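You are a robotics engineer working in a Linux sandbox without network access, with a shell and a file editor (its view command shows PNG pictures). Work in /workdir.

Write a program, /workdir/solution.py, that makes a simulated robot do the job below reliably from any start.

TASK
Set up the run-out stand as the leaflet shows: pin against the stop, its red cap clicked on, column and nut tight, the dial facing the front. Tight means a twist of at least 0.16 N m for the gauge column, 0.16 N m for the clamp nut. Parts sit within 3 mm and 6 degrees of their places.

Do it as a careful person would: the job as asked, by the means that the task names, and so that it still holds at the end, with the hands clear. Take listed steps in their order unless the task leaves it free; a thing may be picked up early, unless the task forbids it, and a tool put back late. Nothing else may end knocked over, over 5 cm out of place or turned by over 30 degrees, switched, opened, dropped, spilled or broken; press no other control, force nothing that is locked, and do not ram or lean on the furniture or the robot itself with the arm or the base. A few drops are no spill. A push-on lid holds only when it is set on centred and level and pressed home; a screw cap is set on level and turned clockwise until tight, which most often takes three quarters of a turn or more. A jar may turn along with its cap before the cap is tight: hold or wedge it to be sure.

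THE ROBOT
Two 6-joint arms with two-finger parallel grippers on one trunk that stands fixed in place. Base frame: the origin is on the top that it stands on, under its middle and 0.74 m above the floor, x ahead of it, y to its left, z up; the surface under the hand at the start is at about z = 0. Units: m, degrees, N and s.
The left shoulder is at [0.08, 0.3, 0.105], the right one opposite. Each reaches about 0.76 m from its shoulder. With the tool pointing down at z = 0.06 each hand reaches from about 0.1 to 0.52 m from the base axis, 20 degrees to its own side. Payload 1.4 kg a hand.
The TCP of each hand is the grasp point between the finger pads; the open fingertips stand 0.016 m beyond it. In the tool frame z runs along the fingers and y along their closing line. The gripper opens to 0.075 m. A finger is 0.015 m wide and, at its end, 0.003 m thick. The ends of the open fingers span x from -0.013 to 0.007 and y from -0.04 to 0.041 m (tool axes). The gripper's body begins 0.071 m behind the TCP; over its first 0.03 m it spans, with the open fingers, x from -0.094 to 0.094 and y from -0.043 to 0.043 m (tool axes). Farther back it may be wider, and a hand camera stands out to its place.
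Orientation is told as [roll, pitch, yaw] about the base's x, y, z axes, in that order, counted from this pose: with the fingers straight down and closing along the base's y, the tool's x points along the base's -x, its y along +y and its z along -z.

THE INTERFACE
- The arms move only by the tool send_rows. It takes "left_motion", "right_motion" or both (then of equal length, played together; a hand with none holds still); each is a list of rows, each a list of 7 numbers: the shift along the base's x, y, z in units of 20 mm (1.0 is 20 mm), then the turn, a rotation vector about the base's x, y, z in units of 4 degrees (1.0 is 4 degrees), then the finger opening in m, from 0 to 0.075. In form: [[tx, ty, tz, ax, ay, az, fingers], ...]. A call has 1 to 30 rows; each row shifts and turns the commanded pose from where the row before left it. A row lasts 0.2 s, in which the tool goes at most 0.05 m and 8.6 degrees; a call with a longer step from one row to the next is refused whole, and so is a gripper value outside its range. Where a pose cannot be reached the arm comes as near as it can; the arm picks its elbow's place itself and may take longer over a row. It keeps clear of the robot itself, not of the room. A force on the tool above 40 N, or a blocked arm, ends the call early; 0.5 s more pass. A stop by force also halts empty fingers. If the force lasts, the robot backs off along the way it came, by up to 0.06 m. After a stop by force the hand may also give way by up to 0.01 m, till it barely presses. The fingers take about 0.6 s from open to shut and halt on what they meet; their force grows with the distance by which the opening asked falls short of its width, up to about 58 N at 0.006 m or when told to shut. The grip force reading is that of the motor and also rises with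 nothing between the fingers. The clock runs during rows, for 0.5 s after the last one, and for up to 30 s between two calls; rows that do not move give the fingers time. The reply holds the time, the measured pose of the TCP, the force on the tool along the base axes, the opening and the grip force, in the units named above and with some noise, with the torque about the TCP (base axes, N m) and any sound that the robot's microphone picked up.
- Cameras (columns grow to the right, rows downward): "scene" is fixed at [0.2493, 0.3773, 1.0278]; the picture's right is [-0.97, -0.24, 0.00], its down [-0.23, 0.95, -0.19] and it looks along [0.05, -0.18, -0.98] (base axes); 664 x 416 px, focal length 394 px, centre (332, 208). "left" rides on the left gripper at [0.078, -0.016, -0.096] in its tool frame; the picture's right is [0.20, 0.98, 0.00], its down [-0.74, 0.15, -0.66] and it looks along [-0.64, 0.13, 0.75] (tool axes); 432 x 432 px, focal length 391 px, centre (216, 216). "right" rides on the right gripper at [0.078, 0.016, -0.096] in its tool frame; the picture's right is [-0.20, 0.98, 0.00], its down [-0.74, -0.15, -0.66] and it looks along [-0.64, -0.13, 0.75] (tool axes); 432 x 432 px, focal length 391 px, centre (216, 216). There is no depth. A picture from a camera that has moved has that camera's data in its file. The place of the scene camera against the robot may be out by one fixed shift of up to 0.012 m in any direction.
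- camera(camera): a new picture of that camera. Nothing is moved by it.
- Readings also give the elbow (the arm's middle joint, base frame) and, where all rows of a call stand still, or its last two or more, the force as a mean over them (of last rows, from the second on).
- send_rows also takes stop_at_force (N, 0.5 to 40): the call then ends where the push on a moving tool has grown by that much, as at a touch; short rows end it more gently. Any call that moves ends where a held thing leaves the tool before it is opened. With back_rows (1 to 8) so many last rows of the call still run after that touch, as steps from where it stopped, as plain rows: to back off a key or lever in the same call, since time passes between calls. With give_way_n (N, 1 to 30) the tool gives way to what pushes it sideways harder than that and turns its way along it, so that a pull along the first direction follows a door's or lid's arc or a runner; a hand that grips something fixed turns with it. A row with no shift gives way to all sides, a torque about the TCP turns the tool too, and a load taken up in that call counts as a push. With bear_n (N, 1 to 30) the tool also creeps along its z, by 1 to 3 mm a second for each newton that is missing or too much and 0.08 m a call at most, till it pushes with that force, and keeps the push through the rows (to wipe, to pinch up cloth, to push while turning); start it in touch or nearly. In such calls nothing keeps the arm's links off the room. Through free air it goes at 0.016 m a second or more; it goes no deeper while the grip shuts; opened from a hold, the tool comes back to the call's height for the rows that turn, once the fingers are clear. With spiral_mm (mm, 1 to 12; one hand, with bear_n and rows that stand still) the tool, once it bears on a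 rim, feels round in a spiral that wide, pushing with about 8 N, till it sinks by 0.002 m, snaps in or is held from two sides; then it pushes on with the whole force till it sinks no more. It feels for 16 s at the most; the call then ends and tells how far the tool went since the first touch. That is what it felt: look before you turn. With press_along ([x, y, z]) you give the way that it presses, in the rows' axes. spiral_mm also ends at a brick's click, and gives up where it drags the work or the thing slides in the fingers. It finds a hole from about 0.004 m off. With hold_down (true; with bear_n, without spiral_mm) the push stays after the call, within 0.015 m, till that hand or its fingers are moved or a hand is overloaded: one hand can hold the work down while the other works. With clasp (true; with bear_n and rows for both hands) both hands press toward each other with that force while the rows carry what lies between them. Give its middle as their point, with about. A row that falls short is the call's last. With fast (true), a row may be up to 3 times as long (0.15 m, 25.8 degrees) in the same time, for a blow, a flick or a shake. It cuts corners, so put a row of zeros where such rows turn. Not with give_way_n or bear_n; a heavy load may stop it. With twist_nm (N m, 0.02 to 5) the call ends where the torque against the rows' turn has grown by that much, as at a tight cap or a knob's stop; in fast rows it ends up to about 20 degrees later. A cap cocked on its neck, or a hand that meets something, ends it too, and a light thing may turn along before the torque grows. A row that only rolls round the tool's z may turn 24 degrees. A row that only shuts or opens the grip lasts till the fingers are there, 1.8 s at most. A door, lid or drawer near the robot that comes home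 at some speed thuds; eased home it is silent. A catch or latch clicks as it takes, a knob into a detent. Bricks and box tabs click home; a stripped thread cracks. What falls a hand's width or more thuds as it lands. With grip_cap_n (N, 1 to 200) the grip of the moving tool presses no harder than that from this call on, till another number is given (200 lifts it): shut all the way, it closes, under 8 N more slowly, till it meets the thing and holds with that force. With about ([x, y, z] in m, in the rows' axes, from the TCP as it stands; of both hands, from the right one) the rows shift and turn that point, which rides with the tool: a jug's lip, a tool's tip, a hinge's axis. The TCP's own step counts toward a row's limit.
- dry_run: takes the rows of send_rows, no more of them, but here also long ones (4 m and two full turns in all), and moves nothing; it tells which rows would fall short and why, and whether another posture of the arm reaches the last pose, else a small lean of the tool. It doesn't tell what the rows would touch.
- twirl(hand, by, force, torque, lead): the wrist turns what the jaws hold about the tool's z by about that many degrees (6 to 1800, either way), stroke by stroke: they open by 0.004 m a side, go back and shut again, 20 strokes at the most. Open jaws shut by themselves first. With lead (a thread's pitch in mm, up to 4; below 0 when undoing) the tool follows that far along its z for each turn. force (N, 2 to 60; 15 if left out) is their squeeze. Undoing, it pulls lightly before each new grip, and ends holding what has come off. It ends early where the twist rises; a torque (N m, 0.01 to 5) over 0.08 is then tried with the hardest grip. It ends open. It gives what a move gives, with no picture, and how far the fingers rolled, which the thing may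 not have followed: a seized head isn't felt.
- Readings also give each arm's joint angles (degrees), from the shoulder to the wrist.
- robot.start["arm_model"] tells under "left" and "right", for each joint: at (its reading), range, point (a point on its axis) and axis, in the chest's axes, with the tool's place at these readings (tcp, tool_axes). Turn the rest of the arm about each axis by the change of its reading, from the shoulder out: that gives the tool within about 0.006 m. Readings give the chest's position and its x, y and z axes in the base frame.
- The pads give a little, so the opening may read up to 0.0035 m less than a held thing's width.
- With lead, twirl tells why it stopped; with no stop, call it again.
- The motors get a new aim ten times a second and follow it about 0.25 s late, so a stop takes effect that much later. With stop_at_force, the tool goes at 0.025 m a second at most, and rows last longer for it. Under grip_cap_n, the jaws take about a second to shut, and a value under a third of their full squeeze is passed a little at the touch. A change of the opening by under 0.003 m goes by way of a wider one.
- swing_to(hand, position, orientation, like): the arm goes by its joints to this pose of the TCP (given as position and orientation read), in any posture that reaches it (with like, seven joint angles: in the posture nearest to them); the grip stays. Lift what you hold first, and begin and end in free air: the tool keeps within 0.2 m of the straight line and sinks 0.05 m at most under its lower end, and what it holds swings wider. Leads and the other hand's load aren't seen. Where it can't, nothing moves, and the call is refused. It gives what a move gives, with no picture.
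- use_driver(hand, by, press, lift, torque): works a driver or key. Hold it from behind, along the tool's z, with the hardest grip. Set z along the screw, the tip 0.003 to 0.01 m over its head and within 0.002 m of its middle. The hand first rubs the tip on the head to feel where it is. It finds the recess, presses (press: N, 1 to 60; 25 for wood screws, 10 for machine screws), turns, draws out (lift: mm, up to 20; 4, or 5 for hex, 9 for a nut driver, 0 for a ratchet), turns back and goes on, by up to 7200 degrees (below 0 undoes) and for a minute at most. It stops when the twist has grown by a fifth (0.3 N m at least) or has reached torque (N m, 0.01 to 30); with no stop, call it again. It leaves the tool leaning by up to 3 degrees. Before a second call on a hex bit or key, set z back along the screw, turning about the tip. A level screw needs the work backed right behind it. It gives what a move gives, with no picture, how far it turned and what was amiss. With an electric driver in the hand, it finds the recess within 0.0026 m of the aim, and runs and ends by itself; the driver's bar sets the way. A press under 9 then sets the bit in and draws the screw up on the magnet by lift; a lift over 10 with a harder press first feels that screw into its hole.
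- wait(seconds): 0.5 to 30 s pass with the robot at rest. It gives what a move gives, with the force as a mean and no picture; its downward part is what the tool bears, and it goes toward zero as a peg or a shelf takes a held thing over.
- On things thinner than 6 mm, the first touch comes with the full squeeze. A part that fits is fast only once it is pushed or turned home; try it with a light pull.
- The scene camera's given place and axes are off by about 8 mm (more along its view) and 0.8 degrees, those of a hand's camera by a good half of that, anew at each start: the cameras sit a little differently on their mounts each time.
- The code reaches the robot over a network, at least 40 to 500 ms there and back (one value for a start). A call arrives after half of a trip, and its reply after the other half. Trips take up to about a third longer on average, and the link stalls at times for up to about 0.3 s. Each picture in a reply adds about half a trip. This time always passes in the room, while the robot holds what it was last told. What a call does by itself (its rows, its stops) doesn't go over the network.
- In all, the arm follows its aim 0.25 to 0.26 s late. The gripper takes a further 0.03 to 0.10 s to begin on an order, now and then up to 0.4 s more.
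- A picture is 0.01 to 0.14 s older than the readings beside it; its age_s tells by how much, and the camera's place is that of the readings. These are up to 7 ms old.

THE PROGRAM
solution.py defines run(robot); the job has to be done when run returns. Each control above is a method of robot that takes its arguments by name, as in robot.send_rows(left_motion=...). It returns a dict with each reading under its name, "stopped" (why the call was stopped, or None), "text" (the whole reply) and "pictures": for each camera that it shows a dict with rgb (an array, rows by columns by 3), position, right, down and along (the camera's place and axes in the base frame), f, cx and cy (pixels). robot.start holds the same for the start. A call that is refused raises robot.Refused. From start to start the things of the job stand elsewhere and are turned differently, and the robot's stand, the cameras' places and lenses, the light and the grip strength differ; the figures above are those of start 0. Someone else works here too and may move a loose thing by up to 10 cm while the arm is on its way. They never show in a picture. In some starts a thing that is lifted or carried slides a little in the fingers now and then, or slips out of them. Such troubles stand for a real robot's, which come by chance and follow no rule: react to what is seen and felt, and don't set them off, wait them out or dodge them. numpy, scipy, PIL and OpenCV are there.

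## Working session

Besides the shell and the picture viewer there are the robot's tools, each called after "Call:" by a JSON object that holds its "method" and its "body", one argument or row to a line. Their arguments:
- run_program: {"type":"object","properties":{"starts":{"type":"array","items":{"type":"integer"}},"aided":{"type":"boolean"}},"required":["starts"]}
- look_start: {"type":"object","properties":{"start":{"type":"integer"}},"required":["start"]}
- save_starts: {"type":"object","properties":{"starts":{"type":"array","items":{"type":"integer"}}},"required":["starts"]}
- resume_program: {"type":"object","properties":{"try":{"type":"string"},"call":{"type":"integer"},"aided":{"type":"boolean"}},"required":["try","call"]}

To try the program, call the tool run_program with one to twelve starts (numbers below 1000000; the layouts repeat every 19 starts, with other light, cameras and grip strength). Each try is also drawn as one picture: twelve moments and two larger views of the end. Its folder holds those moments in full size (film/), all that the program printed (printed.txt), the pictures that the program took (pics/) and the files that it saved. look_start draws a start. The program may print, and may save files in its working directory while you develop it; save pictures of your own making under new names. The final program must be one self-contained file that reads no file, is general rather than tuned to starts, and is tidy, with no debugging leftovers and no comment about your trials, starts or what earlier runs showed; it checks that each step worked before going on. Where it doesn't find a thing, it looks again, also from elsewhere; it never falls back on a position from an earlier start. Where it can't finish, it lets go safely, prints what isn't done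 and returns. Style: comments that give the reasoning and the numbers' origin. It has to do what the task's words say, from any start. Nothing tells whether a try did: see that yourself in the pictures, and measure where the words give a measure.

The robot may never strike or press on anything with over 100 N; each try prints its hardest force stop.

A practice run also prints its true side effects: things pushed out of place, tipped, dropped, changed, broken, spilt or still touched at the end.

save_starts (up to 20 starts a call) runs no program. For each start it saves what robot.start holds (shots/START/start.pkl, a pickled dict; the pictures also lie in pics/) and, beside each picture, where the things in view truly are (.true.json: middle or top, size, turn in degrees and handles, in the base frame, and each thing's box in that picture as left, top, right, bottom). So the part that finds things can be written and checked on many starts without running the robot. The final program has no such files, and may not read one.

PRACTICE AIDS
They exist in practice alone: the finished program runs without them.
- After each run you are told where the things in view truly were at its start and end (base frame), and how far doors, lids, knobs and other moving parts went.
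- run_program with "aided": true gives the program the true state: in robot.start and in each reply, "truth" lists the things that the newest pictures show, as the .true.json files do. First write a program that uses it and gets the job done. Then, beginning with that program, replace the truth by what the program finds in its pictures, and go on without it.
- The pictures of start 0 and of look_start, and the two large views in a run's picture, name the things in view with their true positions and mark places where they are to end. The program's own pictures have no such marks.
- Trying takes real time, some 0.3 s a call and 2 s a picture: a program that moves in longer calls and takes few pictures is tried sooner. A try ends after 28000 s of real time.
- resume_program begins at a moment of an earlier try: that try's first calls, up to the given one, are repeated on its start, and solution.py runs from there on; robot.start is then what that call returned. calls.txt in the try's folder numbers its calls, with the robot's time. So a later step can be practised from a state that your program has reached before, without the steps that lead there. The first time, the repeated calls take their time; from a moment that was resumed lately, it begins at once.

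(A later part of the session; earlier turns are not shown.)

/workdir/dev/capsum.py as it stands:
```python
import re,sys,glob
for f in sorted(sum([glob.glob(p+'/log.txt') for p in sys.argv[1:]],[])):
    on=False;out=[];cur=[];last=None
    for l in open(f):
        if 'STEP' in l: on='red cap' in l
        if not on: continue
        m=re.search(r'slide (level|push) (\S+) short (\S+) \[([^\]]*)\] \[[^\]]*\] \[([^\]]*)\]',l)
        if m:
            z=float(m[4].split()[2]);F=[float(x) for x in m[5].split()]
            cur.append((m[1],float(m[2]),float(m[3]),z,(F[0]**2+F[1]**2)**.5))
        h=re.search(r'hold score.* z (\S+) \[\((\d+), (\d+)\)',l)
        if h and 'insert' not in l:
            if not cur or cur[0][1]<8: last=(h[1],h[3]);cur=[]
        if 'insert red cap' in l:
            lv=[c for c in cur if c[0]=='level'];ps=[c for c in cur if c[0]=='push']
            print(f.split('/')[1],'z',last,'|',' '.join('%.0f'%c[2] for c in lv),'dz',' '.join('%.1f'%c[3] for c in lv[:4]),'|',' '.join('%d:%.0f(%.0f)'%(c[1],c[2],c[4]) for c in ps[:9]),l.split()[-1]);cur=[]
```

View /workdir/tmp/m.jpg

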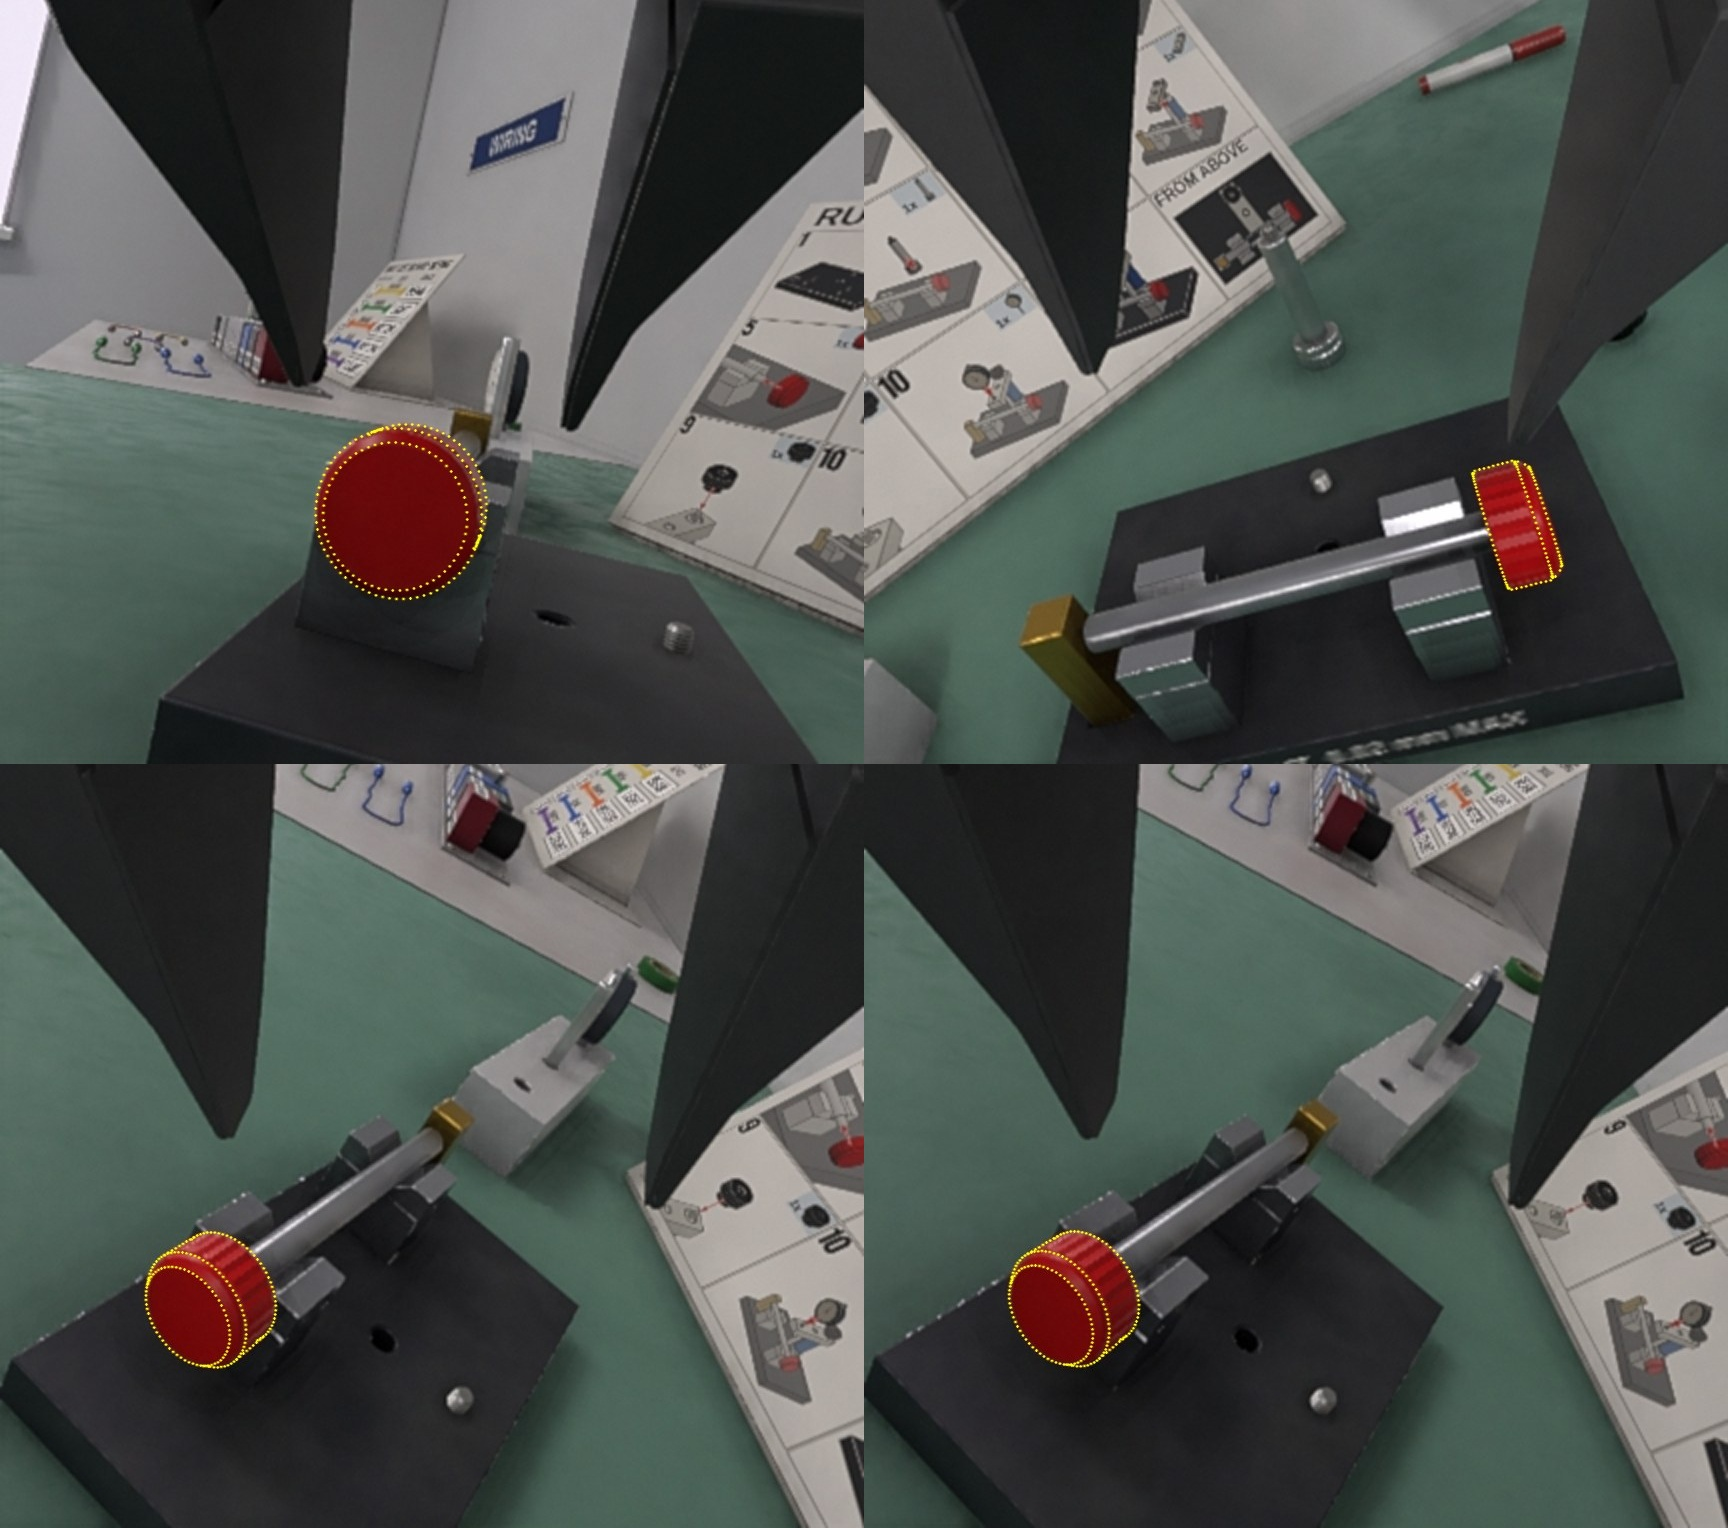

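```bash
cd /workdir; grep -H END runs/02[45]_start*/log.txt | sed 's/runs.//; s/.log.txt//' | cut -c1-230; python dev/capsum.py 'runs/02[45]_*' 2>&1 | tail -30 | cut -c1-200
```

```text
024_start1:[2340] END [] t=1217 vee 0.8, vee 0.4, stop 0.8, pin 0.4, cap 0.9, column 1.1, sleeve 0.7, rod 0.4, arm 0.7/-1/2, nut 0.3, dial 0.6/-1/2
024_start11:[2922] END ['red cap', 'gauge column', 'height sleeve', 'guide rod', 'gauge arm', 'clamp nut', 'dial gauge'] t=1525 vee 21.8, vee 34.4
024_start12:[2201] END ['red cap', 'gauge column', 'height sleeve', 'guide rod', 'gauge arm', 'clamp nut', 'dial gauge'] t=1343 vee 0.5, vee 0.5, pin 17.1
024_start13:[2335] END [] t=1267 vee 0.7, vee 1.1, stop 0.7, pin 0.6, cap 0.8, column 1.1, sleeve 0.7, rod 0.1, arm 1.2/-1/2, nut 0.3, dial 1.3/1/1
024_start14:[2418] END [] t=1322 vee 0.6, vee 0.5, stop 0.7, pin 0.7, cap 0.7, column 1.1, sleeve 0.7, rod 0.3, arm 0.9/0/2, nut 0.3, dial 0.3/1/1
024_start15:[2518] END [] t=1377 vee 0.4, vee 1.2, stop 0.3, pin 0.5, cap 0.7, column 1.1, sleeve 0.7, rod 0.8, arm 0.9/0/2, nut 0.3, dial 0.5/0/1
024_start16:[2835] END [] t=1535 vee 0.5, vee 1.3, stop 0.5, pin 1.2, cap 0.5, column 1.4, sleeve 1.1, rod 0.1, arm 0.8/-1/2, nut 0.9, dial 1.6/2/1
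024_start4:[2317] END [] t=1226 vee 1.1, vee 1.0, stop 0.4, pin 0.6, cap 0.2, column 1.2, sleeve 0.8, rod 0.4, arm 1.4/-1/2, nut 0.5, dial 2.3/-1/1
024_start5:[2833] END [] t=1611 vee 0.8, vee 0.6, stop 0.6, pin 0.8, cap 0.6, column 1.7, sleeve 0.8, rod 0.6, arm 0.9/2/2, nut 1.4, dial 1.8/-2/3
024_start9:[ 760] END ['vee block', 'vee block', 'end stop', 'test pin', 'red cap', 'gauge column', 'height sleeve', 'guide rod', 'gauge arm', 'clamp nut', 'dial gauge'] t=279 
025_start0:[2851] END [] t=1557 vee 0.5, vee 0.7, stop 0.8, pin 0.5, cap 0.9, column 1.2, sleeve 0.8, rod 0.6, arm 1.2/-1/2, nut 0.5, dial 1.6/0/1
025_start10:[2734] END [] t=1392 vee 0.8, vee 1.0, stop 1.0, pin 0.3, cap 0.4, column 1.5, sleeve 0.8, rod 0.4, arm 0.8/0/2, nut 1.1, dial 0.3/1/0
025_start11:[2688] END [] t=1375 vee 1.0, vee 1.5, stop 0.9, pin 1.4, cap 1.0, column 1.4, sleeve 1.3, rod 1.0, arm 1.5/0/2, nut 0.9, dial 1.5/0/2
025_start12:[2721] END [] t=1525 vee 0.5, vee 0.5, stop 1.4, pin 0.8, cap 1.1, column 1.6, sleeve 1.3, rod 0.7, arm 1.1/0/2, nut 1.2, dial 0.5/0/1
025_start17:[2692] END [] t=1442 vee 1.3, vee 1.1, stop 0.7, pin 1.4, cap 1.8, column 1.3, sleeve 0.8, rod 0.8, arm 2.0/-1/3, nut 1.4, dial 2.0/-1/1
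025_start18:[2656] END [] t=1273 vee 0.6, vee 0.9, stop 0.4, pin 0.7, cap 0.6, column 1.3, sleeve 0.9, rod 0.5, arm 0.8/0/2, nut 0.7, dial 0.4/0/1
025_start2:[3713] END [] t=2109 vee 1.9, vee 1.1, stop 1.1, pin 2.4, cap 1.8, column 1.8, sleeve 0.8, rod 0.9, arm 1.9/0/4, nut 3.5, dial 1.8/0/2
025_start3:[2580] END [] t=1338 vee 0.6, vee 1.1, stop 0.5, pin 0.9, cap 1.1, column 1.3, sleeve 0.9, rod 1.0, arm 1.5/1/2, nut 0.7, dial 1.4/-1/0
025_start6:[2526] END [] t=1281 vee 1.3, vee 0.6, stop 1.2, pin 0.7, cap 0.5, column 1.3, sleeve 0.9, rod 1.0, arm 0.9/-1/2, nut 0.7, dial 1.5/2/0
025_start7:[2315] END ['gauge arm', 'clamp nut', 'dial gauge'] t=1282 vee 0.9, vee 0.6, stop 1.6, pin 0.4, cap 0.7, column 1.4, sleeve 1.1, rod 0.5
025_start8:[3116] END ['test pin', 'red cap', 'gauge column', 'height sleeve', 'guide rod', 'gauge arm', 'clamp nut', 'dial gauge'] t=1668 vee 0.6, vee 0.6, stop 0.8
025_start9:[2656] END [] t=1372 vee 0.7, vee 1.1, stop 1.2, pin 0.6, cap 0.4, column 1.1, sleeve 0.7, rod 0.1, arm 0.9/-1/2, nut 0.3, dial 1.3/0/0
024_start1 z ('62.2', '67') | 14 12 11 9 8 8 dz 1.2 0.8 -0.2 -0.1 | 5:8(2) 10:7(6) 15:6(12) 20:6(11) 25:4(17) 25:4(19) 30:3(22) False
024_start1 z ('60.9', '66') | 14 12 11 9 8 8 dz 0.5 0.6 -0.3 -0.3 | 5:8(2) 10:7(4) 15:7(8) 20:6(11) 25:5(16) 30:4(19) 30:3(23) False
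024_start1 z ('61.2', '59') | 13 12 10 9 8 dz -0.3 -0.3 -0.8 -0.5 | 5:8(5) 10:7(7) 15:1(2) 15:-2(10) 15:-4(17) True
024_start11 z ('60.1', '64') | 15 12 10 9 9 dz 0.2 -0.1 -0.8 -1.0 | 5:9(2) 10:8(5) 15:7(8) 20:6(14) 20:5(15) 25:4(20) 25:3(20) 30:2(21) 30:1(22) False
024_start11 z ('60.2', '64') | 13 12 10 9 9 dz -0.4 -0.4 -0.9 -1.9 | 5:9(2) 10:8(5) 15:6(11) 15:6(9) 20:5(13) 25:4(15) 25:3(18) 30:2(20) 30:0(21) False
024_start12 z ('61.6', '59') | 13 11 10 10 9 dz -1.0 -1.4 -1.9 -1.3 | 5:9(2) 10:8(4) 15:7(11) 15:6(14) 20:5(15) 20:4(19) 25:3(21) 25:3(23) 30:2(26) False
024_start12 z ('61.9', '59') | 16 14 11 9 8 7 dz -0.2 -1.8 -2.8 -2.1 | 5:7(2) 10:6(5) 10:6(7) 15:4(9) 15:4(12) 20:2(14) 20:2(14) 25:-0(18) 25:-2(19) False
024_start12 z ('61.0', '59') | 16 15 12 11 8 6 4 1 -0 -2 dz -0.1 -0.6 -0.1 0.1 | 5:-4(2) 5:-4(4) 10:-4(7) 15:-6(11) 15:-6(15) 20:-7(18) 20:-7(19) 25:-8(21) 30:-8(22) False
024_start12 z ('61.4', '59') | 14 13 11 8 6 4 3 1 -1 dz -1.7 -1.8 -1.2 -1.3 | 5:-3(2) 5:-4(4) 10:-5(9) 10:-5(9) 15:-6(12) 20:-6(14) 25:-8(22) 25:-9(25) 30:-11(29) False
024_start13 z ('61.8', '61') | 13 10 10 8 5 4 2 -1 -2 dz -0.4 -0.8 -0.9 -1.1 | 5:-2(6) 10:-4(10) 10:-4(9) 15:-5(13) True
024_start14 z ('59.3', '61') | 14 14 12 11 10 dz -2.1 -2.1 -2.1 -2.3 | 5:9(1) 10:8(6) 15:7(10) 15:7(6) 20:5(14) 20:4(11) 20:-5(11) True
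024_start15 z ('59.3', '61') | 15 13 11 9 8 6 4 1 -0 -1 dz -0.2 -0.3 -0.5 -0.3 | 5:-2(1) 10:-4(8) 10:-4(9) 15:-6(13) True
024_start16 z ('60.0', '60') | 13 12 10 9 6 4 2 0 -1 dz -0.9 -0.2 -1.0 -1.8 | 5:-1(2) 10:-1(5) 15:-4(8) True
024_start4 z ('61.6', '58') | 14 12 10 8 6 4 2 0 -1 -2 dz -0.2 0.5 0.0 0.5 | 5:-2(7) 10:-3(11) 10:-4(18) True
024_start5 z ('60.1', '59') | 14 12 10 8 7 4 2 -0 -1 dz -1.0 -1.0 -0.7 -0.6 | 5:-2(6) 10:-3(10) 15:-4(11) True
025_start0 z ('59.5', '61') | 13 10 9 8 5 2 0 -1 -2 -2 dz -0.4 -0.4 -0.9 -1.8 | 5:-2(2) 10:-3(6) 10:-4(8) 15:-5(11) 15:-6(12) True
025_start10 z ('58.9', '60') | 13 12 11 8 7 6 -1 -1 dz -0.2 -0.2 -0.8 -0.1 | 5:1(3) 5:-4(1) 5:-4(2) 10:-6(5) 10:-6(8) 15:-9(13) True
025_start11 z ('60.8', '60') | 13 11 8 6 5 3 0 -1 -1 -2 dz -0.1 -0.1 0.1 -0.9 | 5:-2(2) 10:-2(4) 15:-4(10) 15:-5(11) True
025_start12 z ('61.9', '59') | 14 12 10 9 8 -1 dz 0.7 -0.2 -0.2 -0.4 | 5:3(2) 5:-0(2) 5:-1(3) 10:-3(10) 10:-4(14) 10:-5(16) True
025_start17 z ('61.1', '59') | 12 11 8 6 4 2 0 -1 -2 -2 dz 0.4 -0.4 -0.5 -0.6 | 5:-2(4) 10:-4(10) 10:-4(12) 15:-6(16) True
025_start18 z ('60.3', '58') | 13 11 9 7 5 3 0 -1 -2 -2 dz -1.0 -0.4 0.5 0.2 | 5:-3(8) 10:-4(8) True
025_start2 z ('61.8', '62') | 12 12 10 9 0 0 dz 0.4 0.3 -0.8 -1.7 | 5:6(1) 5:2(2) 5:-0(1) 10:-2(5) 10:-2(8) 15:-4(10) True
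025_start3 z ('61.6', '59') | 13 10 9 6 5 2 1 -0 -1 -2 dz 0.1 0.1 0.1 0.3 | 5:-2(7) 10:-2(9) 15:-3(17) True
025_start6 z ('62.0', '61') | 13 11 10 8 6 4 2 -0 -1 -1 dz -0.3 -1.0 -1.8 -1.7 | 5:-1(3) 10:-2(5) 15:-3(9) 15:-4(12) True
025_start7 z ('61.1', '60') | 14 11 9 7 6 3 2 0 -1 -1 dz -1.5 -1.7 -0.6 -0.3 | 5:-2(5) 10:-2(9) 15:-4(18) True
025_start8 z ('58.0', '60') | 15 13 10 8 7 5 3 2 -1 -2 dz 0.3 -0.0 -0.7 0.0 | 5:-2(1) 10:-3(2) 10:-4(4) 15:-4(7) 20:-6(6) True
025_start8 z ('57.9', '59') | 14 12 10 8 6 4 2 -0 -2 -3 dz 0.2 0.2 0.2 -0.7 | 5:-3(4) 10:-4(5) 15:-5(9) 15:-5(12) 20:-6(15) 25:-7(18) False
025_start8 z ('59.8', '60') | 15 13 11 9 7 5 3 1 -2 -3 dz -0.3 0.0 -0.7 -0.4 | 5:-3(3) 10:-3(2) 15:-4(7) 20:-5(11) 25:-6(18) False
025_start9 z ('59.5', '60') | 12 11 9 7 5 2 0 -1 -2 dz -0.6 -1.4 -0.5 -0.9 | 5:-2(6) 10:-3(9) 15:-5(15) True
```

```bash
cd /workdir; for r in runs/02[45]_start*; do echo -n "$(basename $r): "; grep -h "seat red cap" $r/log.txt | sed -E 's/.*off ([0-9.]+) \[ *([-0-9.]+) +([-0-9.]+) +([-0-9.]+).*/\4(\1)/' | tr '\n' ' ' | cut -c1-150; echo; done | grep -v '^$'
```

```text
024_start1: -0.07(0.5) -0.32(0.8) 
024_start11: -3.19(3.8) -9.09(7.6) 6.28(6.3) 
024_start12: -2.57(3.1) -0.51(1.5) 6.92(6.6) 
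024_start13: 0.68(0.7) 0.87(1.3) 
024_start14: -0.66(1.3) -0.87(0.6) 
024_start15: -0.33(0.6) 0.36(0.8) 
024_start16: 0.24(0.4) 0.27(0.7) 
024_start4: 1.09(1.0) 0.94(1.4) 
024_start5: 0.11(0.2) -0.6(1.0) -0.11(0.4) 
024_start9: 
025_start0: -0.6(0.8) 1.04(0.9) 1.23(0.9) 
025_start10: -0.38(0.5) 0.42(0.8) 0.6(0.9) 
025_start11: 0.2(0.4) 0.31(0.6) 0.19(0.8) 0.35(0.9) 
025_start12: 0.44(0.5) 0.35(0.7) 0.79(1.1) 
025_start17: 2.44(2.3) 2.04(2.3) 2.11(1.9) 1.58(1.7) 1.51(1.7) 
025_start18: 0.48(0.5) 0.24(0.6) 0.11(0.3) 0.18(0.5) 
025_start2: 1.66(1.8) 1.31(1.6) 1.12(1.5) 1.14(1.5) 1.36(1.7) 1.3(1.6) 
025_start3: 0.39(0.4) -0.15(0.9) 
025_start6: -0.58(0.9) -0.35(0.8) 
025_start7: 0.12(0.2) -0.47(0.8) -0.16(0.6) -0.11(0.5) -0.18(0.7) -0.26(0.7) -0.35(0.6) 
025_start8: 1.22(1.0) 3.33(3.4) 3.73(3.5) 3.54(3.3) 4.06(4.0) 4.27(3.2) 
025_start9: 0.05(0.2) -0.03(0.7) -0.02(0.6) 
```

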